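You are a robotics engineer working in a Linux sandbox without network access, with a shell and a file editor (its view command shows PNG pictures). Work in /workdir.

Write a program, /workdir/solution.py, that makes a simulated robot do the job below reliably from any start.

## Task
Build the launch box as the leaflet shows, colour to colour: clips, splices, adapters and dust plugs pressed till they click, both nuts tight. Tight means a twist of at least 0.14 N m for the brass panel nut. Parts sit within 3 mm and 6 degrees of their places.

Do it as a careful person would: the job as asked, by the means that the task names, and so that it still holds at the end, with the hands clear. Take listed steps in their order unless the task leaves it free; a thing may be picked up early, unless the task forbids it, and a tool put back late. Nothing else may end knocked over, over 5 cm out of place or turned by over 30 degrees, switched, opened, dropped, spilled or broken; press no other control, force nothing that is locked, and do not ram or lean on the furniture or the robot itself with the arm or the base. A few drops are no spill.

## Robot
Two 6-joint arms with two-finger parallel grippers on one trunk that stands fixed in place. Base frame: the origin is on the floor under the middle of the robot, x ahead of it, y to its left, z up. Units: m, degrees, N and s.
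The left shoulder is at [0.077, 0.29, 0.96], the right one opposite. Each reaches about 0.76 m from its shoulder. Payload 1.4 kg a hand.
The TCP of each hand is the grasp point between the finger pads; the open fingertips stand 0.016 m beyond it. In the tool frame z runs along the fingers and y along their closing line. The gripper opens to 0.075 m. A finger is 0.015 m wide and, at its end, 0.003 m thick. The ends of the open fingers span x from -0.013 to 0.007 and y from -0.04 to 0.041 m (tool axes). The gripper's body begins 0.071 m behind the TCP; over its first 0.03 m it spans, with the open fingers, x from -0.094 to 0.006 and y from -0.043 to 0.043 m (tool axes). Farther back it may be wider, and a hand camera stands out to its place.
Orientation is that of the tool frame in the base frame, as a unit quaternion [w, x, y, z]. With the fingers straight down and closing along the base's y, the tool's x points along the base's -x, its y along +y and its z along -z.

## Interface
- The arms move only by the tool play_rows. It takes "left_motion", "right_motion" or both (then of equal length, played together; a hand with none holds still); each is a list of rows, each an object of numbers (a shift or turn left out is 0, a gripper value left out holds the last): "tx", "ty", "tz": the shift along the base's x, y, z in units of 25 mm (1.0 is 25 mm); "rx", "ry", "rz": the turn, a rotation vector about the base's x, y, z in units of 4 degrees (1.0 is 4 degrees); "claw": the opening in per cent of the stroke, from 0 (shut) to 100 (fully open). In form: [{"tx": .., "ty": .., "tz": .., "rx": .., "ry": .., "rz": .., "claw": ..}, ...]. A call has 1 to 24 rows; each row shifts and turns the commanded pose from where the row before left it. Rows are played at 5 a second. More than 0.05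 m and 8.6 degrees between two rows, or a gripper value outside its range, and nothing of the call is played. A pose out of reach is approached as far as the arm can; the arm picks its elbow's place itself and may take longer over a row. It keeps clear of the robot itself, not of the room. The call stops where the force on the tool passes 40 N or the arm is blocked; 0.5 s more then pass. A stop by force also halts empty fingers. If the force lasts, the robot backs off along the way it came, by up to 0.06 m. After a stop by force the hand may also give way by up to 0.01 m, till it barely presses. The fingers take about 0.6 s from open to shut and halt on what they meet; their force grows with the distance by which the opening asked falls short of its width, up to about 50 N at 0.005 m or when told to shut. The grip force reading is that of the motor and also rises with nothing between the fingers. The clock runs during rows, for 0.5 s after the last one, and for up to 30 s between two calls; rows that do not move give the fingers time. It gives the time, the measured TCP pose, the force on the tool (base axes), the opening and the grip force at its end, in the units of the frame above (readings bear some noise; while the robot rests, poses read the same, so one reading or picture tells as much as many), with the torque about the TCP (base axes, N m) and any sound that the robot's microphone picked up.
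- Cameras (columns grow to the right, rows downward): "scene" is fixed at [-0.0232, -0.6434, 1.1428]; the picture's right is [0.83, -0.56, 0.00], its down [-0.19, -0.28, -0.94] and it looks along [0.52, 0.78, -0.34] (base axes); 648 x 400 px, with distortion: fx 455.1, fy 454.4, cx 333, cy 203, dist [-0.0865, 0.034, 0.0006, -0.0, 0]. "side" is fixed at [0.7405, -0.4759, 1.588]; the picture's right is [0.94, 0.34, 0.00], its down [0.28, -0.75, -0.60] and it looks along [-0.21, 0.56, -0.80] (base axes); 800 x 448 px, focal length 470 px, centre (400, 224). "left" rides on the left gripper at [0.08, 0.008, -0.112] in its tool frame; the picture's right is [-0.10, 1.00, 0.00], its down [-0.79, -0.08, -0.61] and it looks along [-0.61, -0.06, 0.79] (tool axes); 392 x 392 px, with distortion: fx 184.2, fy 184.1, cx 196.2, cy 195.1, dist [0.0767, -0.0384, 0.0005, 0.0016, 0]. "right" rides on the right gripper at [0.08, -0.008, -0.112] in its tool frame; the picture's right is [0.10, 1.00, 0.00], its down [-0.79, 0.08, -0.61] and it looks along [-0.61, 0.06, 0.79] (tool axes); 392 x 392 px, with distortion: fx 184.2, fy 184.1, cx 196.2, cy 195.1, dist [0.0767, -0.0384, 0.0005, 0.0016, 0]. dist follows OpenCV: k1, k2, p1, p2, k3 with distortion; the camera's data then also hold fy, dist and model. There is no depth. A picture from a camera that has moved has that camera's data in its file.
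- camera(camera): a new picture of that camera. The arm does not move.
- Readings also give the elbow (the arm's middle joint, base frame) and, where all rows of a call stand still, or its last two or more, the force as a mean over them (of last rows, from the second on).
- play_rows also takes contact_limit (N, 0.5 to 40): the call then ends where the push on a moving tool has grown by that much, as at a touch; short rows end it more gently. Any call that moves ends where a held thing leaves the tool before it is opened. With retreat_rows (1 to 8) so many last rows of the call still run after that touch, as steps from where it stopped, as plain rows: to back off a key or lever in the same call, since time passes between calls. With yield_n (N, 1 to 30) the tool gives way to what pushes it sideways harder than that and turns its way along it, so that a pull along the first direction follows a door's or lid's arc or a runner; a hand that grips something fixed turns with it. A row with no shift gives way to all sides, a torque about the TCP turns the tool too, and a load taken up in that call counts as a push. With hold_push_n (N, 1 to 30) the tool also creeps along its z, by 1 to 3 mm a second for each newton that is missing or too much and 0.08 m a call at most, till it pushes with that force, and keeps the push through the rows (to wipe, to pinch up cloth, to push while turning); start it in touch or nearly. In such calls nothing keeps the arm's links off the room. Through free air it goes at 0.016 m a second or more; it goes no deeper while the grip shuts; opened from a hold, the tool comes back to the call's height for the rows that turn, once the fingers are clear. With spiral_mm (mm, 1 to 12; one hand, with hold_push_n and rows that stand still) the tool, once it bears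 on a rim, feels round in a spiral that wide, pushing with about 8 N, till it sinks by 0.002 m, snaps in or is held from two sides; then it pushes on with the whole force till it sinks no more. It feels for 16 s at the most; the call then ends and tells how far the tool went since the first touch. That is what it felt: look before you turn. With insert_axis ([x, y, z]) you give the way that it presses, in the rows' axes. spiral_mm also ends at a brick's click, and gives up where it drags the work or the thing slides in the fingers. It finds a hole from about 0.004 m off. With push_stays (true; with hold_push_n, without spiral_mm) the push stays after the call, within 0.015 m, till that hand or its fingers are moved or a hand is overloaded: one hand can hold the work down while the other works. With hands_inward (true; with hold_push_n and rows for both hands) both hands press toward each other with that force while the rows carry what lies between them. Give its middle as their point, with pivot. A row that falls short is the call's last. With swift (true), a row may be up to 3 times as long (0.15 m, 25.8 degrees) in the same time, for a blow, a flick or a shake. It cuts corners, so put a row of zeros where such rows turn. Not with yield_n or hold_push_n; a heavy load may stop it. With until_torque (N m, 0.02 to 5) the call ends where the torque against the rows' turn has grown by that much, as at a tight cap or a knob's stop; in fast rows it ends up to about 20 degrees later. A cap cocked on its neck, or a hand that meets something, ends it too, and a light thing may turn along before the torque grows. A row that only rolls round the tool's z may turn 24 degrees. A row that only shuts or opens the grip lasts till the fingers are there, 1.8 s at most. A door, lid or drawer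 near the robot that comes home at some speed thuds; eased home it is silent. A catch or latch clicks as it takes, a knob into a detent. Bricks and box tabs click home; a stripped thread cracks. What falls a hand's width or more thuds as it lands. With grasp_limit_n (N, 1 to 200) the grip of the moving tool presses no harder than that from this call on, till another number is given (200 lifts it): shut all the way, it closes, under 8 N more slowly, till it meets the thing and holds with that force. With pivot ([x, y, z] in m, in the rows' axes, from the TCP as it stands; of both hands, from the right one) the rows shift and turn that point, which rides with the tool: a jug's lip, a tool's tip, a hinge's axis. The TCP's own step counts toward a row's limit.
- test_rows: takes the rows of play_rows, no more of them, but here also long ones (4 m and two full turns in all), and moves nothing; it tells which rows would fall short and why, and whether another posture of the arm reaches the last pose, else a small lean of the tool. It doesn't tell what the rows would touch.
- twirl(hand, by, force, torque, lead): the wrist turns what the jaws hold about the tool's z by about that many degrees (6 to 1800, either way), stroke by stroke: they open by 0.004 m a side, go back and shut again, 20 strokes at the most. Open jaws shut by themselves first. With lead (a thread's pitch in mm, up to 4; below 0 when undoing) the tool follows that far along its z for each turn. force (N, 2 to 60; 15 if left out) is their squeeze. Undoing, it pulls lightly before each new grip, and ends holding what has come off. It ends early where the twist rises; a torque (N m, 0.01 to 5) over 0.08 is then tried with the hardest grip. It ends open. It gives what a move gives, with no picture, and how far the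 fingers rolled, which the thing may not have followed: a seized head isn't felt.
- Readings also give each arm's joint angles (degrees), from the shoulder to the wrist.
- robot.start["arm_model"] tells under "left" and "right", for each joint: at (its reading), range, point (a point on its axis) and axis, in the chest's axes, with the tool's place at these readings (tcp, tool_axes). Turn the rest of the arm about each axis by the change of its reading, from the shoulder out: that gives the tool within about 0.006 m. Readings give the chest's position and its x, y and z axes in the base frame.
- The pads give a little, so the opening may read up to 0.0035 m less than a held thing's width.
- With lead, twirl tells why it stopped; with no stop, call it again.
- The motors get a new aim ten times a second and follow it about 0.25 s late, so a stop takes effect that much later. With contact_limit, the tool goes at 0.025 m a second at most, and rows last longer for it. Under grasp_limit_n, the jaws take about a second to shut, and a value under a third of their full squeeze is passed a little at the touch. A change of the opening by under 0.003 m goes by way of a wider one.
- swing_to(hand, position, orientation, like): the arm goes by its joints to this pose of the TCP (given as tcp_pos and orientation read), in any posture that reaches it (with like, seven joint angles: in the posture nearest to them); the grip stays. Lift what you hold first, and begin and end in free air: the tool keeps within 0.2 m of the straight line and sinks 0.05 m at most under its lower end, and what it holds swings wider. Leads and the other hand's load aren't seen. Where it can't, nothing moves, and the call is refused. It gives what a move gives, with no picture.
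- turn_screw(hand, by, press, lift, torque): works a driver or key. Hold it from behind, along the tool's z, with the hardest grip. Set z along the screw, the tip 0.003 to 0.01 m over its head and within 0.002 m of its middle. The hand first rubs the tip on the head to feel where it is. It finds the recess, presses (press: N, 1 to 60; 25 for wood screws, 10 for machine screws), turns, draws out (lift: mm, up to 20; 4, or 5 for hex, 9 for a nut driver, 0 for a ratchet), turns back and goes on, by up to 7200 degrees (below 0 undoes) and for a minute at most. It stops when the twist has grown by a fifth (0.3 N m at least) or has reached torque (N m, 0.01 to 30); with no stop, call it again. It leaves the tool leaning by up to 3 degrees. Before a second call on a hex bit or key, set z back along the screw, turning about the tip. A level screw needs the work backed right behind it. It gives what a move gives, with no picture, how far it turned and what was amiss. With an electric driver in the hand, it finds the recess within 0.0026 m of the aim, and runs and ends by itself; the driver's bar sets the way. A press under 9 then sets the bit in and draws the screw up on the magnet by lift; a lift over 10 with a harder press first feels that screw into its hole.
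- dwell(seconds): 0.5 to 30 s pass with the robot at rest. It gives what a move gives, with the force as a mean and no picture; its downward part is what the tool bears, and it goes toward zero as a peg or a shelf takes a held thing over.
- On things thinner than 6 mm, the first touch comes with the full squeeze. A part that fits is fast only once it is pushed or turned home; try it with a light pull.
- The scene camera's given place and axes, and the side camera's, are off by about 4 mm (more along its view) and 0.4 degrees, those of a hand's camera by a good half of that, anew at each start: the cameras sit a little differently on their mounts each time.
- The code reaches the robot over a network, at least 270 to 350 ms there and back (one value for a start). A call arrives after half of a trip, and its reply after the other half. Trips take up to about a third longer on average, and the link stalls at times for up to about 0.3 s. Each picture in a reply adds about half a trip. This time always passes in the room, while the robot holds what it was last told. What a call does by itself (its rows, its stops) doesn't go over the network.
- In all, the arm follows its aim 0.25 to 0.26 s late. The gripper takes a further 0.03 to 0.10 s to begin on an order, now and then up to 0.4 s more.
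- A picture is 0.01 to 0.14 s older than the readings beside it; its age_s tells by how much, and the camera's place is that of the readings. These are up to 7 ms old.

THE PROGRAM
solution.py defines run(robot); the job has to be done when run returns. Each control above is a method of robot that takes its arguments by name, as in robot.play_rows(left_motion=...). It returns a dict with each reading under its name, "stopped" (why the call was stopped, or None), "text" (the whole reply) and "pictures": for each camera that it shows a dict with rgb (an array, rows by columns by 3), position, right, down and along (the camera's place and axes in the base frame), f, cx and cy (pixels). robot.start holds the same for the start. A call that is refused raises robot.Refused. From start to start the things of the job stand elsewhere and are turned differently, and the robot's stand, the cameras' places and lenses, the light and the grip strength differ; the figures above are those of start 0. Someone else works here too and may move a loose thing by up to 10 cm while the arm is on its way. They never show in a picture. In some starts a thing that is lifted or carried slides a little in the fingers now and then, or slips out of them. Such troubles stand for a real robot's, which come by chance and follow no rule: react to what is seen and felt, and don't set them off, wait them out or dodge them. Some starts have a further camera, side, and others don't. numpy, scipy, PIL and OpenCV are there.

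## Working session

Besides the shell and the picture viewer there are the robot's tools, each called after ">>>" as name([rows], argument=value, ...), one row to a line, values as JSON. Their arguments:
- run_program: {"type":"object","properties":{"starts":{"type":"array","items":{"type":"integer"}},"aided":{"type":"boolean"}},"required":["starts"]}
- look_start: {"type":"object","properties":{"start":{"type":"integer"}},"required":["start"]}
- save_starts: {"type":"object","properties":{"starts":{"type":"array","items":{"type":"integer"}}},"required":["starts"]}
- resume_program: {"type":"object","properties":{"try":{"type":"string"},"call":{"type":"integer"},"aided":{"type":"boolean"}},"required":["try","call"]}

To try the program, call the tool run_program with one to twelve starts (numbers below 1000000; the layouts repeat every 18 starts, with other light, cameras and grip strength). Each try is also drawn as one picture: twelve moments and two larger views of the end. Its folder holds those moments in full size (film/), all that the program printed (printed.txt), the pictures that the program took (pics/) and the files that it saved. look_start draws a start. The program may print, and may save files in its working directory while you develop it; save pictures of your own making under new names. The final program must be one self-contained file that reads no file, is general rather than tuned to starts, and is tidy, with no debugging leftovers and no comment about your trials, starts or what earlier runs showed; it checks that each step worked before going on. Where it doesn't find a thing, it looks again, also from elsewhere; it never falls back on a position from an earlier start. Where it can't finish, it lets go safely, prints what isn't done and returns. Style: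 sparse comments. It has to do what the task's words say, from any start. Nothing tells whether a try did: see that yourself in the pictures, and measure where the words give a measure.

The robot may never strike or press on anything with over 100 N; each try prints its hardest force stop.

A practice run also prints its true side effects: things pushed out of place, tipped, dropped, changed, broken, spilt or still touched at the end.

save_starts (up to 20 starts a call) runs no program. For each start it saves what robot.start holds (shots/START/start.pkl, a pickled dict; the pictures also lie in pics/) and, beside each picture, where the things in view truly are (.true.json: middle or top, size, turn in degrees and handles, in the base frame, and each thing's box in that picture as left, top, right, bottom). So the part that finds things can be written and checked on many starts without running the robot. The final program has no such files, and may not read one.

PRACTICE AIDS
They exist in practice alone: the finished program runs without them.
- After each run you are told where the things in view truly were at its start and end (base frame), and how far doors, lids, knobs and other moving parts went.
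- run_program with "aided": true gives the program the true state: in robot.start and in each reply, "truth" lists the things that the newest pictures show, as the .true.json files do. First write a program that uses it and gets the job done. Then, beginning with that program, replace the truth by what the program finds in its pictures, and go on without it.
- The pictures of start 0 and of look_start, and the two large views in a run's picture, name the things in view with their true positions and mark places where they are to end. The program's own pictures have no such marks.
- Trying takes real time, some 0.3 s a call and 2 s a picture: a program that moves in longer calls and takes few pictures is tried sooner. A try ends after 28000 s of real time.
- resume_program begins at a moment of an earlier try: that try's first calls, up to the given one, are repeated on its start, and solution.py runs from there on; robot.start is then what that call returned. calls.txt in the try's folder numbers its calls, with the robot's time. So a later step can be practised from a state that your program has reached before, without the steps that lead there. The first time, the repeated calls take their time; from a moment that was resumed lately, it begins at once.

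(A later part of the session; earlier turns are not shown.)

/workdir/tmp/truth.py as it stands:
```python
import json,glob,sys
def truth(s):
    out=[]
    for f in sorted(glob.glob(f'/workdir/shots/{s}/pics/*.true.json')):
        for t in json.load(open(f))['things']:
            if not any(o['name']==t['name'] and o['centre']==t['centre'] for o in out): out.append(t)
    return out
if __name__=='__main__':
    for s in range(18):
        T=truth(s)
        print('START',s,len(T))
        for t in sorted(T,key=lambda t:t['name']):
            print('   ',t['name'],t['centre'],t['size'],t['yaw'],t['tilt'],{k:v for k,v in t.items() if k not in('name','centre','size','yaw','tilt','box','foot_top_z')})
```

```bash
cd /workdir; cat src/d_world.py; sed -n 312,333p src/g_job.py
```

```text
# ---------------------------------------------------------------- what stands where

FREE = np.eye(6)
CASE, PANEL = Model(case_solids()), Model(panel_solids())
SHUT_CASE = Model(case_solids(), raised(panel_solids(), LEDGE))
SEATED_PANEL = Model(panel_solids(), raised(case_solids(), -LEDGE))
FORM = dict(SHAPE, case=CASE, panel=PANEL)
KINDS = {RED: ['clip'], ORANGE: ['spool'], PURPLE: ['splice'], WARM: ['spool', 'nut', 'adapter', 'plug'],
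         GREEN: ['adapter', 'plug'], TEAL: ['adapter', 'plug'], BLUE: ['adapter', 'plug']}
AREA = dict(spool=2500e-6, clip=500e-6, splice=300e-6, nut=470e-6, adapter=400e-6, plug=200e-6)
BRASS_SATURATION = 0.5
TRAY_FLOOR = 6 * MM
CELL = 0.005
CELLS = np.stack(np.meshgrid(np.arange(0.24, 0.88, CELL), np.arange(-0.52, 0.78, CELL), TABLE), -1)[:, :, 0]


class Thing:
    """A part, the case, the panel or a fixture. Its pose is kept relative to the thing or arm that it is on."""

    def __init__(self, kind, hue=None, T=None, form=None):
        self.kind, self.hue, self.local, self.own_form = kind, hue, T, form
        self.on = self.origin = None
        self.blobs, self.failed = [], []
        self.known = self.grounded = False
        self.turned = self.depth = 0.0

    @property
    def form(self):
        return self.own_form or FORM[self.kind]

    @property
    def held(self):
        return isinstance(self.on, Arm)

    @property
    def T(self):
        return self.local if self.on is None else (self.on.tool if self.held else self.on.T) @ self.local

    @property
    def centre(self):
        return apply(self.T, self.form.middle)

    @property
    def hull(self):
        return apply(self.T, self.form.hull)

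    @property
    def lift(self):
        return self.hull[:, 2].min() - TABLE

    @property
    def girth(self):
        return norm((self.hull - self.centre)[:, :2], axis=1).max()

    def spacing(self, X):
        """How far points are from the thing's footprint."""
        if self.kind in SHAPE:
            return norm(X[..., :2] - self.centre[:2], axis=-1) - self.girth
        d = abs(apply(inv(self.T), X)[..., :2]) - self.form.size[:2] / 2
        return norm(np.maximum(d, 0), axis=-1) + np.minimum(d.max(-1), 0)

    def put(self, T):
        if isinstance(self.on, Thing):
            self.on.put(T @ inv(self.local))
        else:
            self.local = inv(self.on.tool) @ T if self.held else T

    def doubt(self, kind):
        """How unlike that kind the part's blobs are."""
        if self.known:
            return 0.0 if kind == self.kind else np.inf
        area = np.median([b.area(self.centre) for b in self.blobs])
        return 3 * abs(np.log(area / AREA[kind])) + off_colour(self.blobs, kind) + 1 / len(self.blobs)

    def sighted(self, blob, height):
        self.blobs = [b for b in self.blobs if b.whole] + [blob]
        centre = triangulate(self.blobs, height)
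        self.local = pose(p=centre - self.form.middle)
        self.kind = min(KINDS[self.hue], key=self.doubt)
        self.local = pose(p=centre - self.form.middle)


def off_colour(blobs, kind):
    brass = np.percentile([b.saturation for b in blobs], 75) > BRASS_SATURATION
    return blobs[0].hue == WARM and kind != 'spool' and brass != (kind == 'nut')


def triangulate(blobs, height, weight=0.03):
    across = [np.eye(3) - np.outer(b.ray, b.ray) for b in blobs]
    return np.linalg.solve(sum(across) + weight * np.outer(UP, UP),
                           sum(A @ b.eye for A, b in zip(across, blobs)) + weight * height * UP)


def rests(kind, leaning):
    """The orientations in which a part can come to rest, each with the turns to try and a handicap."""
    shape, full = SHAPE[kind], rad(np.arange(0, 360, 22.5))
    turns = full[:1] if shape.lathed else full[:8]
    if leaning:
        slants = [rot_y(rad(a)) @ rot_z(rad(b)) for a in (35, 130) for b in ([0] if shape.lathed else [0, 90])]
        return [(R, full, 1.5) for R in slants] + [(np.eye(3), turns, 1.4)]
    overturned = [(rot_x(np.pi), turns, 1.17 if kind == 'adapter' else 1.35)] if kind != 'spool' else []
    return [(np.eye(3), turns, 1.0)] + [(R, full, 1.09 if kind == 'splice' else 1.15) for R in shape.sides()] + overturned


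def fixture(contour):
    """A tray or the leaflet as a box round its outline. Only the leaflet's near side lies on the table."""
    X = CELLS[contour[:, 0, 1], contour[:, 0, 0]]
    leaflet = X[:, 0].max() > 0.8
    if not leaflet:
        # Pale parts beside a tray show as bumps in its outline.
        inside = cv2.drawContours(np.zeros(CELLS.shape[:2], np.uint8), [contour], 0, 1, cv2.FILLED) > 0
        rows, columns = inside.sum(1, keepdims=True), inside.sum(0)
        X = CELLS[inside & (rows > 0.6 * np.median(rows[rows > 0])) & (columns > 0.6 * np.median(columns[columns > 0]))]

    def bulk(R):
        return (X @ R)[:, 0].mean() - (X @ R)[:, 0].min() if leaflet else np.ptp(X @ R, axis=0)[:2].prod()

    R = min((rot_z(a) for a in rad(range(-45, 45))), key=bulk)
    low, high = (X @ R).min(0), (X @ R).max(0)
    dx, dy, _ = (high - low) / MM + 4
    solids = [box(0, 0, 0, 50, dx, dy)] if leaflet else [box(0, 0, 0, 6, dx, dy), box(0, 0, 0, 15, dx - 16, dy - 16)]
    return Thing('leaflet' if leaflet else 'tray', T=pose(R, R @ (low + high) / 2), form=Solids(solids))


def clearance(X, thing, cap):
    near = X[norm(X - thing.centre, axis=1) < thing.form.radius + cap]
    return min(cap, thing.form.distances(apply(inv(thing.T), near)).min()) if len(near) else cap


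class Bench:
    """All that is known of the table top."""

    def __init__(self):
        self.case, self.panel = Thing('case'), Thing('panel')
        self.parts, self.fixtures, self.reserved, self.strays = [], [], [], []
        self.edges = None

    @property
    def frames(self):
        return [t for t in (self.case, self.panel) if t.local is not None]

    @property
    def things(self):
        return self.frames + self.parts + self.fixtures

    @property
    def loose(self):
        return [p for p in self.parts if p.on is None]

    @property
    def shut(self):
        return self.panel.on is self.case

    @contextlib.contextmanager
    def keeping_off(self, place):
        """Nothing is set down on the place meanwhile."""
        self.reserved.append(place)
        try:
            yield place
        finally:
            self.reserved.remove(place)

    def model(self, frame):
        return frame.form if not self.shut else SHUT_CASE if frame is self.case else SEATED_PANEL

    def on_show(self):
        """The held part and those fitted parts that the panel does not cover."""
        return [p for p in self.parts if p.on and (not self.shut or p.kind in ('nut', 'adapter', 'plug'))]

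    def first_hit(self, eye, rays):
        """How far each ray goes before it meets case or panel."""
        return np.min([np.full(len(rays), np.inf)] + [
            f.form.cast(apply(inv(f.T), eye), rays @ f.T[:3, :3])[0] for f in self.frames], axis=0)

    def open_to(self, eye, X, margin):
        return self.first_hit(eye, unit(X - eye)) > norm(X - eye, axis=1) - margin

    def in_plain_sight(self, eye, centre, radius):
        return self.open_to(eye, centre + radius * np.r_[[[0, 0, 0]], FREE[:2, :3], -FREE[:2, :3]], radius).all()

    # ------------------------------------------------------------ case and panel

    def marks(self, frame):
        if frame is self.panel:
            return [(CLASS[k], c) for _, c, _, k in PANEL.paint]
        wound = {p.hue for p in self.parts if p.on is self.case and p.kind == 'spool'}
        return [(CLASS[k], np.array([x, y, 30 if CLASS[k] in wound else 9]) * MM) for k, (x, y) in HUBS.items()]

    def guesses(self, view, frame):
        """Poses of the frame that put its coloured marks on blobs."""
        marks, z = self.marks(frame), TABLE if frame.local is None else frame.T[2, 3]
        blobs = {hue: view.blobs(hue)[:6] for hue, _ in marks}
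        out = []
        for (hue_a, a), (hue_b, b) in itertools.combinations(marks, 2):
            for A, B in itertools.product(blobs[hue_a], blobs[hue_b]):
                A, B = A.at_height(z + a[2]), B.at_height(z + b[2])
                if norm(b - a) > 0.07 and abs(norm((B - A)[:2]) / norm((b - a)[:2]) - 1) < 0.16:
                    R = rot_z(bearing(B - A) - bearing(b - a))
                    T = pose(R, (A + B) / 2 - R @ (a + b) / 2)
                    uv = np.int32(np.clip(view.pixel(apply(T, [c for _, c in marks])) + 0.5, 0, view.size - 1))
                    hits = np.mean(view.colours[uv[:, 1], uv[:, 0]] == [hue for hue, _ in marks])
                    if hits >= 0.5 or frame is self.case:
                        out.append((hits, T))
        return [T for _, T in sorted(out, key=lambda o: -o[0])[:4]]

    def spot(self, view, frame, spread, least=130, search=True, rise=0.0):
        """The frame's pose in the camera's frame, the share of its edges met, and the information on it."""
        model, camera = self.model(frame), inv(view.T)
        pieces = [apply(p.T, np.vstack(rings(s))) for p in self.on_show() for s in p.form.solids]
        if frame is self.case and not self.shut and self.panel.local is not None and self.panel.lift > 0.02:
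            pieces.append(self.panel.hull)
        view.hidden = view.hand | view.covered(pieces, 3)
        fits = [(None, 0.0, None)]
        if frame.local is not None:
            fits.append(fit_edges(view, model, camera @ shifted(frame.T, UP * rise), (6, 4, 2.5, 2), spread, least))
        if search and fits[-1][1] < 0.75:
            for T, turn in itertools.product(self.guesses(view, frame), rad([0, -7, 7])):
                if fits[-1][1] < 0.75:
                    fits.append(fit_edges(view, model, camera @ T @ pose(rot_z(turn)), (9, 6, 4, 2.5, 2),
                                          np.maximum(spread, [0.02, 0.02, 0, 0, 0, 0.1]), max(least, 130)))
        return max(fits, key=lambda f: f[1])

    def trace(self, view, frame, least=130, search=True):
        """Updates where the frame stands by its own edges; returns its pose as this view has it, or None."""
        M, score, _ = self.spot(view, frame, [5 * MM, 5 * MM, 1.5 * MM, rad(0.4), rad(0.4), rad(2)], least, search)
        if score < 0.58:
            return None
        T = view.T @ M
        frame.put(flat(T[0, 3], T[1, 3], yaw_of(T), TABLE if frame.local is None else frame.T[2, 3]))
        return T

    def track(self, view, frame, least=130, search=True):
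        """Like trace. Once the case is shut, either frame tells where the other is, but for the play between them."""
        if not self.shut:
            return self.trace(view, frame, least, search)
        P = self.trace(view, self.panel, max(least, 130) if frame is self.case else least, False)
        if P is None:
            T = self.trace(view, self.case, max(least, 130), False)
            if T is not None:
                return T if frame is self.case else T @ self.panel.local
            P = self.trace(view, self.panel, least, search)
        if P is None or frame is self.panel:
            return P
        T = P @ inv(self.panel.local)
        M, score, _ = fit_edges(view, SHUT_CASE, inv(view.T) @ T, (2.5, 2), [0.3 * MM] * 2 + [1e-6] * 3 + [0.003], 60)
        return view.T @ M if score > 0.5 and norm(gap(T, view.T @ M)[:3]) < 2 * MM else T

    def sight_stud(self, view, turn):
        """With the panel lying on the studs, corrects the case's place by the bright one that shows in a hole.

        The other hole cannot be seen into, so the case is also given a trial turn about this stud."""
        eye, P = view.T[:3, 3], view.tool @ self.panel.local
        xy = min(STUDS, key=lambda xy: norm(apply(P, np.array([*xy, 0]) * MM) - eye))
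        hole, stud = apply(P, np.array([*xy, PLATE]) * MM), apply(self.case.T, np.array([*xy, STUD_TOP]) * MM)
        grid = np.mgrid[-6:6.1:0.25, -6:6.1:0.25, 0:1].reshape(3, -1).T * MM
        X, found = hole + grid[norm(grid, axis=1) < 2.8 * MM], hole
        if view.steepness(hole) < 0.8 or not view.shows(view.pixel(X)).all():
            return False
        if hole[2] > stud[2] - 1.5 * MM:
            light = view.sample(view.pixel(X)[None])[0].mean(1)
            X = X + (X - eye) * PLATE * MM / (eye - hole)[2]
            centres = X.mean(0) + grid[norm(grid, axis=1) < 5 * MM]
            masks = np.clip((2.5 * MM - norm(X - centres[:, None], axis=2)) / MM + 0.5, 0, 1)
            match = unit(masks - masks.mean(1, keepdims=True)) @ unit(light - light.mean())
            if match.max() < 0.8 or np.ptp(light) < 40:
                return False
            found = centres[match.argmax()]
        self.case.put(shifted(turned(self.case.T, UP * turn, stud), (found - stud) * [1, 1, 0]))
        return True

    def calibrate(self, view):
        """Feeds the view's sightings of case and panel to the rig; tells whether one was taken."""
        rig, taken = view.arm.rig, False
        for frame in (self.case, self.panel):
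            M, score, information = self.spot(view, frame, [0.02] * 3 + [0.08] * 3)
            if score < 0.62 or norm(M[:3, 3]) > 0.42:
                continue
            T = view.T @ M
            fits = frame.local is not None and rig.update(view, frame.kind, M, information)
            if not fits and (frame.local is None or score > 0.7 and norm(gap(frame.T, T)[:2]) > 0.015):
                rig.reset(frame.kind, T)
                fits = rig.update(view, frame.kind, M, information)
            if fits:
                frame.put(rig.place(frame.kind))
                view.arm.locate(view)
                taken = True
        return taken

    # ------------------------------------------------------------ the table

    def table_colours(self, view, X):
        """The view's colours at points of the table's plane, masked where it does not show them."""
        uv, away = view.pixel(X), X - view.T[:3, 3]
        view.hidden = view.hand | view.covered([t.hull for t in self.frames], 3)
        shown = view.shows(uv) & (norm(away, axis=-1) < 0.45) & (away @ view.T[:3, 2] > 0.05)
        return np.ma.array(view.sample(uv).clip(0), mask=np.repeat(~shown[..., None], 3, -1))

    def edge(self, views, axis, start, end, span):
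        """Where, going outward along an axis, the first long and sharp change of colour lies."""
        steps = np.arange(start, end, np.sign(end - start) * 2 * MM)
        X = steps[:, None, None] * FREE[axis, :3] + np.linspace(*span, 80)[:, None] * FREE[1 - axis, :3] + UP * TABLE
        rgb = np.ma.log(np.ma.concatenate([self.table_colours(view, X) for view in views], 1) + 10)
        change = abs(rgb[4:] - rgb[:-4]).max(2)
        return steps[4:][np.argmax(np.r_[(np.ma.median(change, 1).filled(1) > 0.11)[:-1], True])]

    def measure(self, views):
        """Finds the table's extent."""
        self.edges = [self.edge(views, 0, 0.42, 0.24, (-0.3, 0.52)), self.edge(views, 1, 0.44, 0.85, (0.37, 0.75)),
                      self.edge(views, 1, -0.25, -0.6, (0.37, 0.75)) + 0.035]

    def chart(self, views):
        """Finds the white things on the table: trays and the leaflet."""
        seen, white = np.zeros((2,) + CELLS.shape[:2])
        for view in views:
            rgb = self.table_colours(view, CELLS)
            shown = ~rgb.mask[..., 0]
            light, saturation = rgb.data[shown].mean(1), hue_saturation(rgb.data[shown] / view.cast)[1]
            seen[shown] += 1
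            white[shown] += (saturation < 0.25) & (light > 1.5 * np.percentile(np.r_[light[saturation < 0.2], 100], 35))
        white = cv2.morphologyEx(np.uint8((white > 0.5 * seen) & (self.from_edge(CELLS) > 0)), cv2.MORPH_CLOSE, np.ones((3, 3)))
        self.fixtures = [fixture(contour) for contour in cv2.findContours(white, cv2.RETR_EXTERNAL, cv2.CHAIN_APPROX_NONE)[0]
                         if cv2.contourArea(contour) * CELL ** 2 > 0.002]

    def from_edge(self, X):
        near, left, right = self.edges
        return np.min([X[..., 0] - near, left - X[..., 1], X[..., 1] - right], axis=0)

    # ------------------------------------------------------------ small parts

    def paint(self, view, hue, but=None):
        """Where this colour shows without there being a loose part."""
        pieces = [p.hull for p in self.on_show() if p.hue == hue and p is not but]
        for frame in self.frames:
            marks = frame.form.paint[:1] if self.shut and frame is self.case else frame.form.paint
            pieces += [apply(frame.T, np.vstack(rings(s))) for s in marks if CLASS[s[3]] == hue]
        return view.covered(pieces, 4)

    def height_for(self, blob):
        """The likely height of a blob's middle."""
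        on_panel = self.shut and self.case.spacing(blob.at_height(TABLE + 0.06)) < 0
        return TABLE + (0.06 if on_panel else 0.01)

    def in_print(self, X):
        return any(t.kind == 'leaflet' and t.spacing(X) < -4 * MM for t in self.fixtures)

    def notice(self, view):
        """Adds the loose parts that the view shows and forgets those that it shows to be gone."""
        eye = view.T[:3, 3]
        for hue in HUES:
            loose, met = [p for p in self.loose if p.hue == hue], []
            paint = self.paint(view, hue)
            for blob in view.blobs(hue, paint):
                part = min(loose, key=lambda p: blob.miss(p.centre) - p.form.radius, default=None)
                if part is None or blob.miss(part.centre) > part.form.radius + 7 * MM:
                    X = blob.at_height(self.height_for(blob))
                    plausible = (self.from_edge(X) > -0.015 and X[0] < 0.8 and norm(X - eye) < 0.42 and not self.in_print(X)
                                 and (90e-6 if blob.whole else 250e-6) < blob.area(X) < 5000e-6
                                 and (hue == PURPLE or blob.slenderness() < 3.5)
                                 and not any(k == hue and blob.miss(Y) < 0.012 for k, Y in self.strays))
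                    if not plausible:
                        continue
                    part = Thing(KINDS[hue][0], hue)
                    loose.append(part)
                    self.parts.append(part)
                if part not in met and not part.known and (blob.whole or not part.blobs):
                    part.sighted(blob, self.height_for(blob))
                met.append(part)
            for part in loose:
                if self.in_print(part.centre) or part not in met and self.surely_gone(view, part, paint):
                    self.parts.remove(part)

    def surely_gone(self, view, part, paint):
        eye, place = view.T[:3, 3], view.covered([part.hull], 2)
        screen = view.covered([t.hull for t in self.things if t.held], 3)
        return (norm(part.centre - eye) < 0.34 and view.shows(view.pixel(part.hull), 6).all() and place.any()
                and not (view.hand | screen | paint | (view.colours > 0))[place].any()
                and self.in_plain_sight(eye, part.centre, 6 * MM))

    def blob_of(self, view, part):
        centre, radius = part.centre, part.form.radius
        near = [b for b in view.blobs(part.hue, self.paint(view, part.hue, part)) if b.miss(centre) < radius + 7 * MM]
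        return max(near, key=lambda b: b.angle * np.exp(-(b.miss(centre) / radius) ** 2), default=None)

    def patch(self, view, part, centre, radius):
        eye, screened = view.T[:3, 3], view.fingers.copy()
        if not self.in_plain_sight(eye, centre, radius):
            v, u = np.nonzero(view.covered([centre + radius * np.r_[np.eye(3), -np.eye(3)] * 1.8]))
            near = self.first_hit(eye, view.rays(np.c_[u, v]) @ view.T[:3, :3].T) < norm(centre - eye) - radius
            screened[v[near], u[near]] = True
        others = [p.hull for p in self.loose if p.hue == part.hue and p is not part]
        others += [t.hull for t in self.fixtures if t.kind == 'leaflet' and part.hue == WARM]
        return Patch(view, part.hue, centre, radius, screened, self.paint(view, part.hue, part) | view.covered(others, 3))

    def identify(self, part, views):
        """Finds a part's kind and pose from two views; False if they show no such part."""
        blobs = [self.blob_of(view, part) for view in views]
        if None in blobs:
            return False
        X = triangulate(blobs, part.centre[2], 0.003)
        if max(b.miss(X) for b in blobs) > 5 * MM:
            return False
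        big = np.mean([b.area(X) for b in blobs]) > 1000e-6
        kinds = KINDS[part.hue]
        if part.hue == WARM:
            kinds = ['spool'] if big else kinds[1:]
        patches = [self.patch(view, part, X, max(SHAPE[k].radius for k in kinds) + 3 * MM) for view in views]
        fits, propped = [], any(t is not part and t.spacing(X) < 0.012 for t in self.things)
        for leaning, kind in itertools.product((False, True), kinds):
            if leaning and (big or not propped or min(f[0] for f in fits) < 0.05):
                break
            shape, freedom = SHAPE[kind], list(range(6)) if leaning else [0, 1, 2, 5]
            for R, turns, handicap in rests(kind, leaning):
                trials = [pose(rot_z(a) @ R, X - rot_z(a) @ R @ shape.middle) for a in turns]
                start = min(trials, key=lambda T: sum(np.sum(p.misfit(shape, T) ** 2) for p in patches))
                for T in [start] + [turned(start, UP * np.pi, X)] * int(kind in ('splice', 'adapter') and abs(R[2, 2]) < 0.2):
                    T, cost = fit_part(shape, patches, T, FREE[freedom], np.repeat([0.01, 0.5], 3)[freedom], 4 + 3 * leaning)
                    swapped = part.origin is not None and abs(T[2, 2]) < 0.5 and T[:3, 2] @ part.T[:3, 2] < -0.7
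                    fits.append((cost * handicap * (1 + off_colour(blobs, kind) + 0.15 * swapped), kind, T))
        cost, kind, T = min(fits, key=lambda f: f[0])
        if cost > 0.35:
            return False
        part.kind, part.local, part.known = kind, T, True
        self.ground(part)
        return True

    def ground(self, part):
        """Sets a part down on the table or on a tray unless something else may bear it."""
        under = [t for t in self.things if t is not part and t.spacing(part.centre) < 3 * MM]
        on_tray = any(t.kind == 'tray' and t.spacing(part.centre) < -6 * MM for t in under)
        floor = TRAY_FLOOR if on_tray and (part.lift > 2 * MM or not part.failed) else 0.0
        part.grounded = part.lift < floor + (2.5 * MM if under else 8 * MM if part.failed else np.inf)
        if part.grounded:
            part.put(shifted(part.T, UP * (floor - part.lift)))

    def correct(self, view, part, turning=True):
        """Refits a standing part; False if it is not there. A grazing view tells its height, not its turn."""
        steep, blob = view.steepness(part.centre), self.blob_of(view, part)
        rise, turns = np.interp(steep, [0.25, 0.6], [0.8, 0.3]), [UP] * int(turning and steep > 0.36)
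        return blob is not None and (self.refit(view, part, rise, turns, blob) or steep < 0.45 and blob.miss(part.centre) < 3 * MM)

    def refit(self, view, part, rise, turns, blob=None):
        """Corrects a part's pose across the line of sight; rise weighs height against place. False: no fit."""
        T, ray = part.T, unit(part.centre - view.T[:3, 3])
        side = unit(np.cross(UP, ray))
        ways = np.array([side, unit(np.cross(ray, side) * [1, 1, rise ** 2])])
        if blob and blob.whole and blob.miss(part.centre) > 4 * MM + 0.1 * part.form.radius:
            steps = np.linalg.solve(np.column_stack([*ways, -blob.ray]), blob.eye - part.centre)
            T = shifted(T, steps[:2] @ ways)
        turns = [a for a in turns if not part.form.lathed or abs(a @ T[:3, 2]) < 0.9]
        freedom = [np.r_[w, 0, 0, 0] for w in ways] + [np.r_[0, 0, 0, a] for a in turns]
        patch = self.patch(view, part, apply(T, part.form.middle), part.form.radius + 4 * MM)
        T, cost = fit_part(part.form, [patch], T, freedom, [0.01] * 2 + [0.2] * len(turns))
        if cost < 0.3:
            part.put(T)
        return cost < 0.3

    def make_way(self, thing, grasp):
        """Moves a part that lies on the thing or hinders the grasp; tells whether there was one."""
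        riders = [p for p in self.bench.loose if p is not thing and p.known and p.lift > thing.lift + 4 * MM
                  and clearance(p.centre[None] - UP * (p.centre[2] - TABLE - p.lift), thing, 0.01) < 6 * MM]
        other = riders[0] if riders else grasp.blocker
        if other and self.inspect(other):
            self.shift(other, aside=True, patient=False)
        return other is not None

    def rake(self, part):
        """Draws a part nearer that lies too far out to be gripped."""
        arm = self.arms_for(part.centre)[0]
        self.land(arm, self.approach(arm, part, raking(self.bench, arm, part), 0.0))
        inward = 0.035 * unit((arm.base - part.centre) * [1, 1, 0])
        arm.glide(shifted(arm.tool, inward - UP * 3 * MM), 0.005, False)
        self.rise(arm)
        part.put(shifted(part.T, 0.5 * inward))
        part.failed = []

    def shift(self, thing, aside=False, patient=True):
        """Sets a thing down where the left arm can work with it; a patient shift first clears the way."""
```

```bash
cd /workdir; for s in 57 61 83 69 60; do echo "=== $s"; grep -B3 -A1 -E "do not get down|  !.*(force|thud|crack|pop)" runs/035_start$s/trace.txt | cut -c1-200; done
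```

```text
=== 57
            -> True clip/1(580,-28,0.0 y3 t0)
  444 #307  shift clip/1(580,-28,0.0 y3 t0)
  444 #307   take left clip/1(580,-28,0.0 y3 t0) G(c1.7 p36 o40)
Trying again: the fingers do not get down beside the clip.
  474 #325 do clip on the orange spool
--
 1132 #834 do panel
 1132 #834  locate panel/None(572,401,0.0 y-65 t0)
 1140 #840  take left panel/None(572,400,0.0 y-66 t0) G(c6.3 p28 o29)
Trying again: the fingers do not get down beside the panel.
 1164 #863 do panel
=== 61
         touch 3 aim [0. 0.] at [-2.06 -0.77] out [-0.96 -0.28] rot [1.16 1.59 3.92] sunk -0.7 F [-6.9  0.9  2.2] J6 -11
         touch 4 aim [0. 0.] at [-4.78 -1.51] out [-0.9  -0.44] rot [ 1.81  2.49 14.49] sunk -10.8 F [-8.4  0.4  5.3] J6 -20
         touch 5 aim [0. 0.] at [-4.62 -1.88] out [-0.84 -0.54] rot [ 0.74  1.77 20.85] sunk -10.3 F [-9.   1.6 11.3] J6 -26
  ! 241 swing_to stopped (left hand): the force on the tool passed its limit at 40 N (the readings are from after the stop); the commanded pose is now the measured one []
Trying again: the left arm stopped: stopped (left hand): the force on the tool passed its limit at 40 N (the readings are from after the stop); the commanded pose is now the measured one.
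--
            -> True clip/1(655,212,0.0 y8 t0)
  943 #621  shift clip/1(655,212,0.0 y8 t0)
  943 #621   take left clip/1(655,212,0.0 y8 t0) G(c2.7 p28 o40)
Trying again: the fingers do not get down beside the clip.
  962 #636 do clip on the orange spool
=== 83
  644 #425 do panel
  644 #425  locate panel/None(595,381,0.0 y93 t0)
  651 #429  take left panel/None(595,381,0.0 y93 t0) G(c3.6 p0 o29)
Trying again: the fingers do not get down beside the panel.
  678 #450 do panel
  678 #450  bring_case 
  678 #450   locate case/None(433,483,0.0 y-84 t0)
  ! 451 play_rows stopped in row 2 (left hand): the force on the tool passed its limit at 40 N (the readings are from after the stop); the commanded pose is now the measured one []
Trying again: the left arm stopped: stopped in row 2 (left hand): the force on the tool passed its limit at 40 N (the readings are from after the stop); the commanded pose is now the measured one.
--
            weak case 0.21 pic 132
  689 #459  locate panel/None(600,382,0.0 y93 t0)
  695 #463  take left panel/None(596,380,0.0 y93 t0) G(c6.7 p10 o29)
  ! 488 swing_to stopped (left hand): the force on the tool passed its limit at 40 N (the readings are from after the stop); the commanded pose is now the measured one []
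Trying again: the left arm stopped: stopped (left hand): the force on the tool passed its limit at 40 N (the readings are from after the stop); the commanded pose is now the measured one.
--
            -> True plug/4(699,-110,0.0 y-0 t0)
 2094 #1327  shift plug/4(699,-110,0.0 y-0 t0)
 2094 #1327   take right plug/4(699,-110,0.0 y-0 t0) G(c3.0 p49 o22)
Trying again: the fingers do not get down beside the plug.
 2117 #1343 do green dust plug
--
 2231 #1411  inspect plug/3(432,-34,-0.2 y0 t0)
            -> True plug/3(434,-34,0.0 y6 t0)
 2240 #1417  take left plug/3(434,-34,0.0 y6 t0) G(c7.4 p0 o22)
Trying again: the fingers do not get down beside the plug.
 2265 #1439 do beige dust plug
=== 69
  337 #224  inspect clip/1(608,353,1.7 y0 t0)
            -> True clip/1(609,352,0.0 y3 t0)
  343 #228  take left clip/1(609,352,0.0 y3 t0) G(c6.0 p0 o40)
Trying again: the fingers do not get down beside the clip.
  364 #244 do clip on the yellow spool
--
  370 #250  inspect clip/1(613,353,-0.2 y3 t0)
            -> True clip/1(609,352,0.0 y9 t0)
  376 #254  take left clip/1(609,352,0.0 y9 t0) G(c13.1 p0 o40)
Trying again: the fingers do not get down beside the clip.
  396 #270 do clip on the yellow spool
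--
 1024 #763  inspect splice/7(315,252,-2.1 y0 t0)
            -> True splice/7(316,253,0.0 y81 t0)
 1029 #767  take left splice/7(316,253,0.0 y81 t0) G(c3.4 p0 o22)
  ! 773 swing_to stopped (left hand): the force on the tool passed its limit at 40 N (the readings are from after the stop); the commanded pose is now the measured one []
Trying again: the left arm stopped: stopped (left hand): the force on the tool passed its limit at 40 N (the readings are from after the stop); the commanded pose is now the measured one.
=== 60
            -> True clip/1(681,110,0.0 y-3 t0)
  528 #336  shift clip/1(681,110,0.0 y-3 t0)
  528 #336   take left clip/1(681,110,0.0 y-3 t0) G(c2.5 p43 o40)
Trying again: the fingers do not get down beside the clip.
  552 #352 do clip on the orange spool
--
            -> True splice/7(690,185,0.0 y113 t0)
  655 #421  shift splice/7(690,185,0.0 y113 t0)
  655 #421   take left splice/7(690,185,0.0 y113 t0) G(c5.9 p48 o54)
Trying again: the fingers do not get down beside the splice.
  676 #437 do splice 1
--
  742 #479  fit splice 1
         touch 1 aim [0. 0.] at [-1.08 -0.62] out [0.22 0.98] rot [ 0.03  0.59 -0.22] sunk 5.5 F [0.1 0.2 3.3] J6 98
  ! 492 play_rows None ['heard: snap']
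  ! 493 swing_to None ['heard: pop']
         touch 2 aim [0.5  0.25] at [-0.87 -0.55] out [0.22 0.98] rot [-0.15 -0.29 -0.22] sunk 5.5 F [-3.9 -0.5  2.9] J6 99
```

```bash
cd /workdir; cat tmp/dev.py | head -70; sed -n 305,327p runs/035_start57/calls.txt | cut -c1-250; cat tmp/t66.py; cat tmp/replay.py | head -60
```

```text
# ---- development wrapper
import pickle, time, os, sys, traceback
np.set_printoptions(precision=2, suppress=True, linewidth=200)
deg = np.degrees
LOG = []
def note(r):
    return [l for l in r['text'].split('\n') if l and not l.startswith(('time:', 'left_', 'right_', 'chest', 'left joints', 'right joints', 'stopped', 'stops so far'))]
class Spy:
    def __init__(s, robot): s.r = robot; s.start = robot.start; s.n = 0; s.truth = robot.start.get('truth'); s.tag = ''; s.Refused = robot.Refused; s.t = 0
    def __getattr__(s, name):
        if name.startswith('_'): raise AttributeError(name)
        def call(**kw):
            r = getattr(s.r, name)(**kw); s.n += 1
            if name == 'camera': s.pic = r['pictures'][kw['camera']]; s.truth = r.get('truth')
            else:
                s.t = r['time']
                F = max(norm(r['left_force']), norm(r['right_force']))
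                if F > 32: print('  !', s.n, name, 'F', np.array(r['left_force']), np.array(r['right_force']))
                if note(r) or r['stopped'] and 'torque grew' not in r['stopped']: print('  !', s.n, name, r['stopped'], str(note(r))[:150])
            return r
        return call
_look = Arm.look
def look(a):
    v = _look(a); r = a.robot
    if hasattr(r, 'pic'):
        v.index = len(LOG); LOG.append(dict(kind='cam', tag='%s %s' % (r.tag, sys._getframe(1).f_code.co_name), h=a.side, pic=r.pic, truth=r.truth, T=v.T, tool=v.tool, q=v.q, lash=v.lash, width=v.width, n=r.n, t=r.t))
    return v
Arm.look = look
305 441.6 s camera
306 443.7 s play_rows
307 444.0 s camera
308 450.6 s play_rows
309 452.9 s play_rows
310 458.5 s play_rows
311 460.1 s play_rows
312 460.4 s camera
313 461.8 s play_rows
314 463.2 s play_rows
315 463.5 s camera
316 464.8 s swing_to
317 465.8 s swing_to
318 466.8 s swing_to
319 467.8 s swing_to
320 468.1 s camera
321 469.6 s dwell
322 469.9 s camera
323 471.1 s swing_to
324 472.8 s play_rows
325 474.4 s play_rows
326 477.0 s play_rows
327 477.3 s camera
from replay import *
run,a,b=sys.argv[1],int(sys.argv[2]),int(sys.argv[3]); L=logs(run)
for i,l in enumerate(L):
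    if a<=l['n']<=b:
        tr=[(t['name'].split()[-1],np.array(t['centre'])*1e3,t['yaw'],t['tilt']) for t in l['truth'] or [] if any(k in t['name'] for k in sys.argv[4].split(','))]
        print(i,'#%d'%l['n'],l['tag'].split()[-1],'tip',(apply(l['tool'],[0,0,TIP])*1e3).round(1),[(k,round(float(s),2)) for k,M,s in l.get('spot',[])],' '.join('%s(%.0f,%.0f,%.0f y%.0f t%.0f)'%(n,*c,y,t) for n,c,y,t in tr))
import sys, pickle, importlib.util, numpy as np, cv2
sys.path.insert(0,'/workdir/tmp')
from truth import truth
import glob
src='\n\n\n'.join(open(f).read() for f in sorted(glob.glob('/workdir/src/[a-h]_*.py')))
open('/tmp/S_replay.py','w').write(src)
spec = importlib.util.spec_from_file_location('S', '/tmp/S_replay.py'); S = importlib.util.module_from_spec(spec); sys.modules['S'] = S; spec.loader.exec_module(S)
from S import *
np.set_printoptions(precision=2, suppress=True, linewidth=200)
class R: pass
def load(run):
    L=pickle.load(open(f'/workdir/runs/{run}/log.pkl','rb')); st=pickle.load(open(f'/workdir/runs/{run}/state.pkl','rb'))
    r=R(); r.start=st['start']; job=Job(r); return job,L,st
def mkview(job,l):
    v=View(l['pic']); v.arm=getattr(job,l['h']); v.q,v.lash,v.width=l['q'],l['lash'],l['width']; v.arm.locate(v); return v
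def all_truth(L,s=None):
    out=[]
    for l in L:
        for t in l.get('truth') or []:
            if not any(o['name']==t['name'] and norm(np.array(o['centre'])-t['centre'])<.01 for o in out): out.append(t)
    return out
def thue(t):
    w=t['name'].split(); return CLASS.get(w[0]) or {'hub':RED,'mechanical':PURPLE}.get(w[0])
class Stub(Arm):
    def __init__(s, tool): s._t = tool; s.load = None
    tool = property(lambda s: s._t)
def logs(run): return pickle.load(open(f'/workdir/runs/{run}/log.pkl','rb'))
def scene(l):
    v = View(l['pic']); v.T, v.tool, v.width = l['T'], l['tool'], l['width']
    v.fingers = v.covered([apply(v.tool, X) for X in hand_pieces(v.width + 1.5 * MM)]); v.hand = v.hidden = grown(v.fingers, 3)
    b = Bench(); arm = Stub(v.tool); v.arm = arm
    for kind, hue, T, on in l['things']:
        t = getattr(b, kind) if kind in ('case', 'panel') else Thing(kind, hue); t.known = True
        if kind not in ('case', 'panel'): b.parts.append(t)
        t.on = arm if on == 'held' else getattr(b, on) if on else None
        t.local = T if t.on is None else inv(v.tool if on == 'held' else t.on.T) @ T
        if on == 'held': arm.load = t
    return b, v, arm
U6 = np.repeat([MM, rad(1)], 3)
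def resurvey(run, verbose=False):
    s = int(run.split('start')[1]); r = R(); r.start = pickle.load(open(f'/workdir/shots/{s}/start.pkl', 'rb')); job = Job(r); b = job.bench; views = []
    L = logs(run); n = next((i for i, l in enumerate(L) if 'things' in l and len(l['things']) > 5), len(L))
    for i, l in enumerate(L[:min(n, 36)]):
        v = mkview(job, l); ok = b.calibrate(v); views.append(v)
        if verbose: print(i, l['h'], l['tag'], ok, [(k, round(sc, 2)) for k, M, sc in l.get('spot', [])])
    for v in views: v.arm.locate(v)
    for f in b.frames: f.put(job.rig.place(f.kind))
    b.measure(views); b.chart(views)
    for i, v in enumerate(views):
        old = list(b.parts); b.notice(v)
        for p in b.parts:
            if p not in old: p.born = i
    return job, views, L
def overlay(b, view, k=2):
    img = cv2.resize(np.uint8(view.rgb), None, fx=k, fy=k, interpolation=cv2.INTER_CUBIC)
    def dots(uv, c):
        for u, v in (uv + .5) * k - .5: cv2.circle(img, (int(u * 16), int(v * 16)), 10, c, -1, cv2.LINE_AA, 4)
    for f in b.frames:
        try: dots(view.pixel(apply(f.T, visible_edges(view, b.model(f), inv(view.T) @ f.T)[0])), (0, 255, 0))
        except Exception: pass
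```

```bash
cd /workdir/tmp; for a in "035_start57 305 345 clip" "035_start57 838 880 panel" "035_start61 619 650 clip" "035_start83 427 510 panel" "035_start69 226 290 clip" "035_start60 334 370 clip" "035_start60 419 450 splice" "035_start69 765 790 splice" "035_start83 1325 1345 plug" "035_start83 1415 1440 plug"; do echo "== $a"; python3 t66.py $a | cut -c1-190; done
```

```text
== 035_start57 305 345 clip
91 #305 look_at tip [578.6 -13.  836.6] [] clip(585,-29,746 y170 t0) clip(395,185,777 y8 t0)
92 #307 look_at tip [597.7 -14.7 827.7] [] clip(585,-29,746 y170 t0) clip(395,185,777 y8 t0)
93 #312 sight tip [587.8 -27.6 775.2] [] clip(585,-29,746 y170 t0) clip(395,185,777 y8 t0)
94 #315 sight tip [582.2 -31.  754.8] [] clip(585,-29,746 y170 t0) clip(395,185,777 y8 t0)
95 #322 ti tip [584.8 -31.9 748.9] [] clip(585,-29,746 y170 t0) clip(395,185,777 y8 t0)
96 #327 look_at tip [457.9 155.9 884.6] [('case', 0.81)] clip(585,-29,746 y170 t0) clip(395,185,777 y8 t0)
97 #331 look_at tip [576.9  -8.7 839.8] [] clip(585,-29,746 y170 t0) clip(395,185,777 y8 t0)
98 #333 look_at tip [595.2 -14.6 826. ] [] clip(585,-29,746 y170 t0) clip(395,185,777 y8 t0)
99 #335 sight tip [583.3 -23.3 776. ] [] clip(585,-29,746 y170 t0) clip(395,185,777 y8 t0)
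100 #338 sight tip [582.5 -26.5 753.7] [] clip(585,-29,746 y170 t0) clip(395,185,777 y8 t0)
== 035_start57 838 880 panel
218 #840 seat_frame tip [413.  230.4 833.5] [('case', 0.82)] panel(579,399,754 y-66 t0) nut(393,94,749 y-73 t0) nut(403,-323,749 y6 t0) adapter(406,-225,753 y-90 t0) adapter(337,-125,753 y77
219 #846 sight tip [585.3 402.8 788.5] [('panel', 0.99)] panel(579,399,754 y-66 t0) nut(393,94,749 y-73 t0) nut(403,-323,749 y6 t0) adapter(406,-225,753 y-90 t0) adapter(337,-125,753 y77 t0)
220 #851 sight tip [587.6 404.4 758.1] [('panel', 0.93)] panel(579,399,754 y-66 t0) nut(393,94,749 y-73 t0) nut(403,-323,749 y6 t0) adapter(406,-225,753 y-90 t0) adapter(337,-125,753 y77 t0)
221 #860 ti tip [586.6 402.  755. ] [] panel(579,399,754 y-66 t0) nut(393,94,749 y-73 t0) nut(403,-323,749 y6 t0) adapter(406,-225,753 y-90 t0) adapter(337,-125,753 y77 t0) adapter(572,-120,
222 #865 look_at tip [462.6 158.4 883.2] [('case', 0.75)] panel(579,399,754 y-66 t0) nut(393,94,749 y-73 t0) nut(403,-323,749 y6 t0) adapter(406,-225,753 y-90 t0) adapter(337,-125,753 y77 t0
223 #867 look_at tip [577.7 387.7 879. ] [('panel', 0.93)] panel(579,399,754 y-66 t0) nut(393,94,749 y-73 t0) nut(403,-323,749 y6 t0) adapter(406,-225,753 y-90 t0) adapter(337,-125,753 y77 t
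224 #869 seat_frame tip [416.5 228.4 835.9] [('case', 0.78)] panel(579,399,754 y-66 t0) nut(393,94,749 y-73 t0) nut(403,-323,749 y6 t0) adapter(406,-225,753 y-90 t0) adapter(337,-125,753 y77
225 #871 sight tip [598.1 405.8 792.9] [('panel', 0.99)] panel(579,399,754 y-66 t0) nut(393,94,749 y-73 t0) nut(403,-323,749 y6 t0) adapter(406,-225,753 y-90 t0) adapter(337,-125,753 y77 t0)
226 #874 sight tip [585.4 404.4 756.5] [('panel', 0.99)] panel(579,399,754 y-66 t0) nut(393,94,749 y-73 t0) nut(403,-323,749 y6 t0) adapter(406,-225,753 y-90 t0) adapter(337,-125,753 y77 t0)
== 035_start61 619 650 clip
188 #619 look_at tip [677.1 202.9 840.2] [] clip(488,298,777 y-125 t0) clip(659,215,746 y32 t0)
189 #621 look_at tip [645.5 211.1 865.6] [] clip(488,298,777 y-125 t0) clip(659,215,746 y32 t0)
190 #623 sight tip [660.1 212.5 780.3] [] clip(488,298,777 y-125 t0) clip(659,215,746 y32 t0)
191 #628 sight tip [659.4 211.2 753. ] [] clip(488,298,777 y-125 t0) clip(659,215,746 y32 t0)
192 #633 ti tip [658.6 211.2 751. ] [] clip(488,298,777 y-125 t0) clip(659,215,746 y32 t0)
193 #638 look_at tip [526.4 228.4 896.2] [('case', 0.59)] clip(488,298,777 y-125 t0) clip(659,215,746 y32 t0)
194 #643 look_at tip [656.4 185.3 836.5] [] clip(488,298,777 y-125 t0) clip(659,215,746 y32 t0)
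195 #645 look_at tip [672.9 202.9 823.8] [] clip(488,298,777 y-125 t0) clip(659,215,746 y32 t0)
196 #647 sight tip [660.5 206.  778.8] [] clip(488,298,777 y-125 t0) clip(659,215,746 y32 t0)
== 035_start83 427 510 panel
127 #427 look_at tip [604.  370.  887.4] [('panel', 0.97)] panel(605,369,754 y92 t0) nut(400,140,749 y-2 t0) nut(478,-251,749 y-60 t0) adapter(682,-80,753 y31 t0) adapter(689,115,753 y119 t0
128 #429 seat_frame tip [450.  480.1 833.9] [('case', 0.77)] panel(605,369,754 y92 t0) nut(400,140,749 y-2 t0) nut(478,-251,749 y-60 t0) adapter(682,-80,753 y31 t0) adapter(689,115,753 y119 
129 #433 sight tip [581.1 384.4 790.3] [('panel', 0.93)] panel(605,369,754 y92 t0) nut(400,140,749 y-2 t0) nut(478,-251,749 y-60 t0) adapter(682,-80,753 y31 t0) adapter(689,115,753 y119 t0) 
130 #441 sight tip [590.1 383.1 769.6] [('panel', 0.89)] panel(605,369,754 y92 t0) nut(400,140,749 y-2 t0) nut(478,-251,749 y-60 t0) adapter(682,-80,753 y31 t0) adapter(689,115,753 y119 t0) 
131 #447 ti tip [597.8 382.4 766.6] [] panel(605,369,754 y92 t0) nut(400,140,749 y-2 t0) nut(478,-251,749 y-60 t0) adapter(682,-80,753 y31 t0) adapter(689,115,753 y119 t0) adapter(467,-194,7
132 #457 look_at tip [460.6 413.  890.6] [('case', 0.21)] panel(605,369,754 y92 t0) nut(400,140,749 y-2 t0) nut(478,-251,749 y-60 t0) adapter(682,-80,753 y31 t0) adapter(689,115,753 y119 t0)
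133 #459 look_at tip [435.1 465.6 908.7] [('case', 0.78)] panel(605,369,754 y92 t0) nut(400,140,749 y-2 t0) nut(478,-251,749 y-60 t0) adapter(682,-80,753 y31 t0) adapter(689,115,753 y119 t0)
134 #461 look_at tip [607.5 367.2 886.7] [('panel', 0.98)] panel(605,369,754 y92 t0) nut(400,140,749 y-2 t0) nut(478,-251,749 y-60 t0) adapter(682,-80,753 y31 t0) adapter(689,115,753 y119 t0
135 #463 seat_frame tip [451.1 478.4 832.2] [('case', 0.75)] panel(605,369,754 y92 t0) nut(400,140,749 y-2 t0) nut(478,-251,749 y-60 t0) adapter(682,-80,753 y31 t0) adapter(689,115,753 y119 
136 #469 sight tip [580.3 380.6 786.5] [('panel', 0.86)] panel(605,369,754 y92 t0) nut(400,140,749 y-2 t0) nut(478,-251,749 y-60 t0) adapter(682,-80,753 y31 t0) adapter(689,115,753 y119 t0) 
137 #477 sight tip [582.8 381.3 743.4] [('panel', 0.86)] panel(605,369,754 y92 t0) nut(400,140,749 y-2 t0) nut(478,-251,749 y-60 t0) adapter(682,-80,753 y31 t0) adapter(689,115,753 y119 t0) 
138 #486 take tip [589.7 380.7 745.4] [('panel', 0.85)] panel(604,370,754 y95 t0) nut(400,140,749 y-2 t0) nut(478,-251,749 y-60 t0) adapter(682,-80,753 y31 t0) adapter(689,115,753 y119 t0) a
139 #495 set_down tip [525.6 226.  781.6] [] panel(546,211,792 y66 t0) nut(400,140,749 y-2 t0) nut(478,-251,749 y-60 t0) adapter(682,-80,753 y31 t0) adapter(689,115,753 y119 t0) adapter(467,
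140 #508 look_at tip [572.6 259.5 909.3] [('case', 0.57), ('panel', 0.83)] panel(543,208,754 y65 t0) nut(400,140,749 y-2 t0) nut(478,-251,749 y-60 t0) adapter(682,-80,753 y31 t0) adapter(689
141 #510 look_at tip [484.9 229.5 888.3] [('case', 0.98), ('panel', 0.9)] panel(543,208,754 y65 t0) nut(400,140,749 y-2 t0) nut(478,-251,749 y-60 t0) adapter(682,-80,753 y31 t0) adapter(689,
== 035_start69 226 290 clip
76 #226 look_at tip [628.9 320.1 833.3] [] clip(612,353,746 y66 t0) clip(628,209,746 y122 t0)
77 #228 look_at tip [623.8 363.2 862.2] [] clip(612,353,746 y66 t0) clip(628,209,746 y122 t0)
78 #230 sight tip [609.1 358.4 773.1] [] clip(612,353,746 y66 t0) clip(628,209,746 y122 t0)
79 #235 sight tip [615.7 355.8 752. ] [] clip(612,353,746 y66 t0) clip(628,209,746 y122 t0)
80 #241 ti tip [614.1 353.6 749.8] [] clip(612,353,746 y66 t0) clip(628,209,746 y122 t0)
81 #250 look_at tip [449.  205.1 885.3] [('case', 0.86)] clip(612,353,746 y66 t0) clip(628,209,746 y122 t0)
82 #252 look_at tip [636.1 322.  830.3] [] clip(612,353,746 y66 t0) clip(628,209,746 y122 t0)
83 #254 look_at tip [634.  350.3 824.2] [] clip(612,353,746 y66 t0) clip(628,209,746 y122 t0)
84 #256 sight tip [605.6 355.8 767. ] [] clip(612,353,746 y66 t0) clip(628,209,746 y122 t0)
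85 #262 sight tip [619.1 353.9 761. ] [] clip(612,353,746 y66 t0) clip(628,209,746 y122 t0)
86 #267 ti tip [615.4 355.8 754.2] [] clip(612,353,746 y66 t0) clip(628,209,746 y122 t0)
87 #272 look_at tip [453.1 204.1 888.1] [('case', 0.02)] clip(612,353,746 y66 t0) clip(628,209,746 y122 t0)
88 #274 look_at tip [464.1 265.4 879.5] [('case', 0.95)] clip(612,353,746 y66 t0) clip(628,209,746 y122 t0)
89 #276 look_at tip [647.7 343.9 832.5] [] clip(612,353,746 y66 t0) clip(628,209,746 y122 t0)
90 #278 look_at tip [623.5 330.9 826.3] [] clip(612,353,746 y66 t0) clip(628,209,746 y122 t0)
91 #280 sight tip [609.2 355.4 774.6] [] clip(612,353,746 y66 t0) clip(628,209,746 y122 t0)
92 #285 sight tip [615.5 354.3 753.3] [] clip(612,353,746 y66 t0) clip(628,209,746 y122 t0)
== 035_start60 334 370 clip
103 #334 look_at tip [640.3 119.3 904.9] [] clip(685,110,746 y-69 t0) clip(409,370,777 y-9 t0)
104 #336 look_at tip [661.7 127.9 867. ] [] clip(685,110,746 y-69 t0) clip(409,370,777 y-9 t0)
105 #340 sight tip [688.5 111.3 778.1] [] clip(685,110,746 y-69 t0) clip(409,370,777 y-9 t0)
106 #343 sight tip [685.6 108.3 754.5] [] clip(685,110,746 y-69 t0) clip(409,370,777 y-9 t0)
107 #349 ti tip [688.4 109.6 751. ] [] clip(685,110,746 y-69 t0) clip(409,370,777 y-9 t0)
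108 #354 look_at tip [489.3 378.5 884.6] [('case', 0.65)] clip(685,110,746 y-69 t0) clip(409,370,777 y-9 t0)
109 #356 look_at tip [640.6 118.4 904.7] [] clip(685,110,746 y-69 t0) clip(409,370,777 y-9 t0)
110 #361 look_at tip [661.4 127.5 865. ] [] clip(685,110,746 y-69 t0) clip(409,370,777 y-9 t0)
111 #363 sight tip [687.9 111.4 780.1] [] clip(685,110,746 y-69 t0) clip(409,370,777 y-9 t0)
112 #366 sight tip [686.7 109.3 752.7] [] clip(685,110,746 y-69 t0) clip(409,370,777 y-9 t0)
== 035_start60 419 450 splice
124 #419 look_at tip [680.9 179.7 865. ] [] splice(694,185,743 y-67 t0) splice(446,-20,756 y1 t0)
125 #421 look_at tip [669.4 201.  860.5] [] splice(694,185,743 y-67 t0) splice(446,-20,756 y1 t0)
126 #423 sight tip [697.3 189.  774.3] [] splice(694,185,743 y-67 t0) splice(446,-20,756 y1 t0)
127 #428 sight tip [699.8 188.2 757.3] [] splice(694,185,743 y-67 t0) splice(446,-20,756 y1 t0)
128 #434 ti tip [698.9 187.  750.2] [] splice(694,185,743 y-67 t0) splice(446,-20,756 y1 t0)
129 #439 look_at tip [415.2 489.8 883.9] [('case', 0.66)] splice(694,185,743 y-67 t0) splice(446,-20,756 y1 t0)
130 #441 look_at tip [682.  178.7 863.9] [] splice(694,185,743 y-67 t0) splice(446,-20,756 y1 t0)
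131 #443 look_at tip [686.9 172.3 839.6] [] splice(694,185,743 y-67 t0) splice(446,-20,756 y1 t0)
132 #445 sight tip [699.4 182.1 780. ] [] splice(694,185,743 y-67 t0) splice(446,-20,756 y1 t0)
133 #448 sight tip [697.1 179.1 753.6] [] splice(694,185,743 y-67 t0) splice(446,-20,756 y1 t0)
== 035_start69 765 790 splice
223 #765 look_at tip [336.2 317.4 830.9] [] splice(319,253,743 y-99 t0) splice(425,302,760 y-80 t0)
224 #767 look_at tip [348.6 268.5 820.8] [] splice(319,253,743 y-99 t0) splice(425,302,760 y-80 t0)
225 #769 sight tip [319.  254.6 767.7] [] splice(319,253,743 y-99 t0) splice(425,302,760 y-80 t0)
226 #771 sight tip [320.1 249.4 747.1] [] splice(319,253,743 y-99 t0) splice(425,302,760 y-80 t0)
227 #778 look_at tip [451.4 204.4 891.1] [('case', 0.76)] splice(319,253,743 y-99 t0) splice(425,302,760 y-80 t0)
228 #780 look_at tip [296.  185.3 794.6] [] splice(319,253,743 y-99 t0) splice(425,302,760 y-80 t0)
229 #782 look_at tip [331.3 216.9 822.7] [] splice(319,253,743 y-99 t0) splice(425,302,760 y-80 t0)
230 #784 sight tip [317.8 248.  769.1] [] splice(319,253,743 y-99 t0) splice(425,302,760 y-80 t0)
231 #786 sight tip [321.  252.  747.9] [] splice(319,253,743 y-99 t0) splice(425,302,760 y-80 t0)
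== 035_start83 1325 1345 plug
320 #1325 look_at tip [ 660.1 -114.5  906.7] [] plug(406,525,810 y95 t0) plug(699,-124,750 y-5 t0) plug(434,-43,750 y4 t0)
321 #1327 look_at tip [ 642.2 -198.   917.6] [] plug(406,525,810 y95 t0) plug(699,-124,750 y-5 t0) plug(434,-43,750 y4 t0)
322 #1329 sight tip [ 707.6 -110.3  789.7] [] plug(406,525,810 y95 t0) plug(699,-124,750 y-5 t0) plug(434,-43,750 y4 t0)
323 #1331 sight tip [ 706.2 -108.9  764.2] [] plug(406,525,810 y95 t0) plug(699,-124,750 y-5 t0) plug(434,-43,750 y4 t0)
324 #1340 ti tip [ 706.7 -108.6  764.4] [] plug(406,525,810 y95 t0) plug(699,-124,750 y-5 t0) plug(434,-43,750 y4 t0)
== 035_start83 1415 1440 plug
341 #1417 look_at tip [470.2 -37.6 824.9] [] plug(406,525,810 y95 t0) plug(409,489,810 y95 t0) plug(434,-43,750 y4 t0)
342 #1423 sight tip [432.4 -36.5 767.6] [] plug(406,525,810 y95 t0) plug(409,489,810 y95 t0) plug(434,-43,750 y4 t0)
343 #1427 sight tip [434.  -37.4 762.6] [] plug(406,525,810 y95 t0) plug(409,489,810 y95 t0) plug(434,-43,750 y4 t0)
344 #1435 ti tip [439.1 -42.1 771.4] [] plug(406,525,810 y95 t0) plug(409,489,810 y95 t0) plug(434,-43,750 y4 t0)
```

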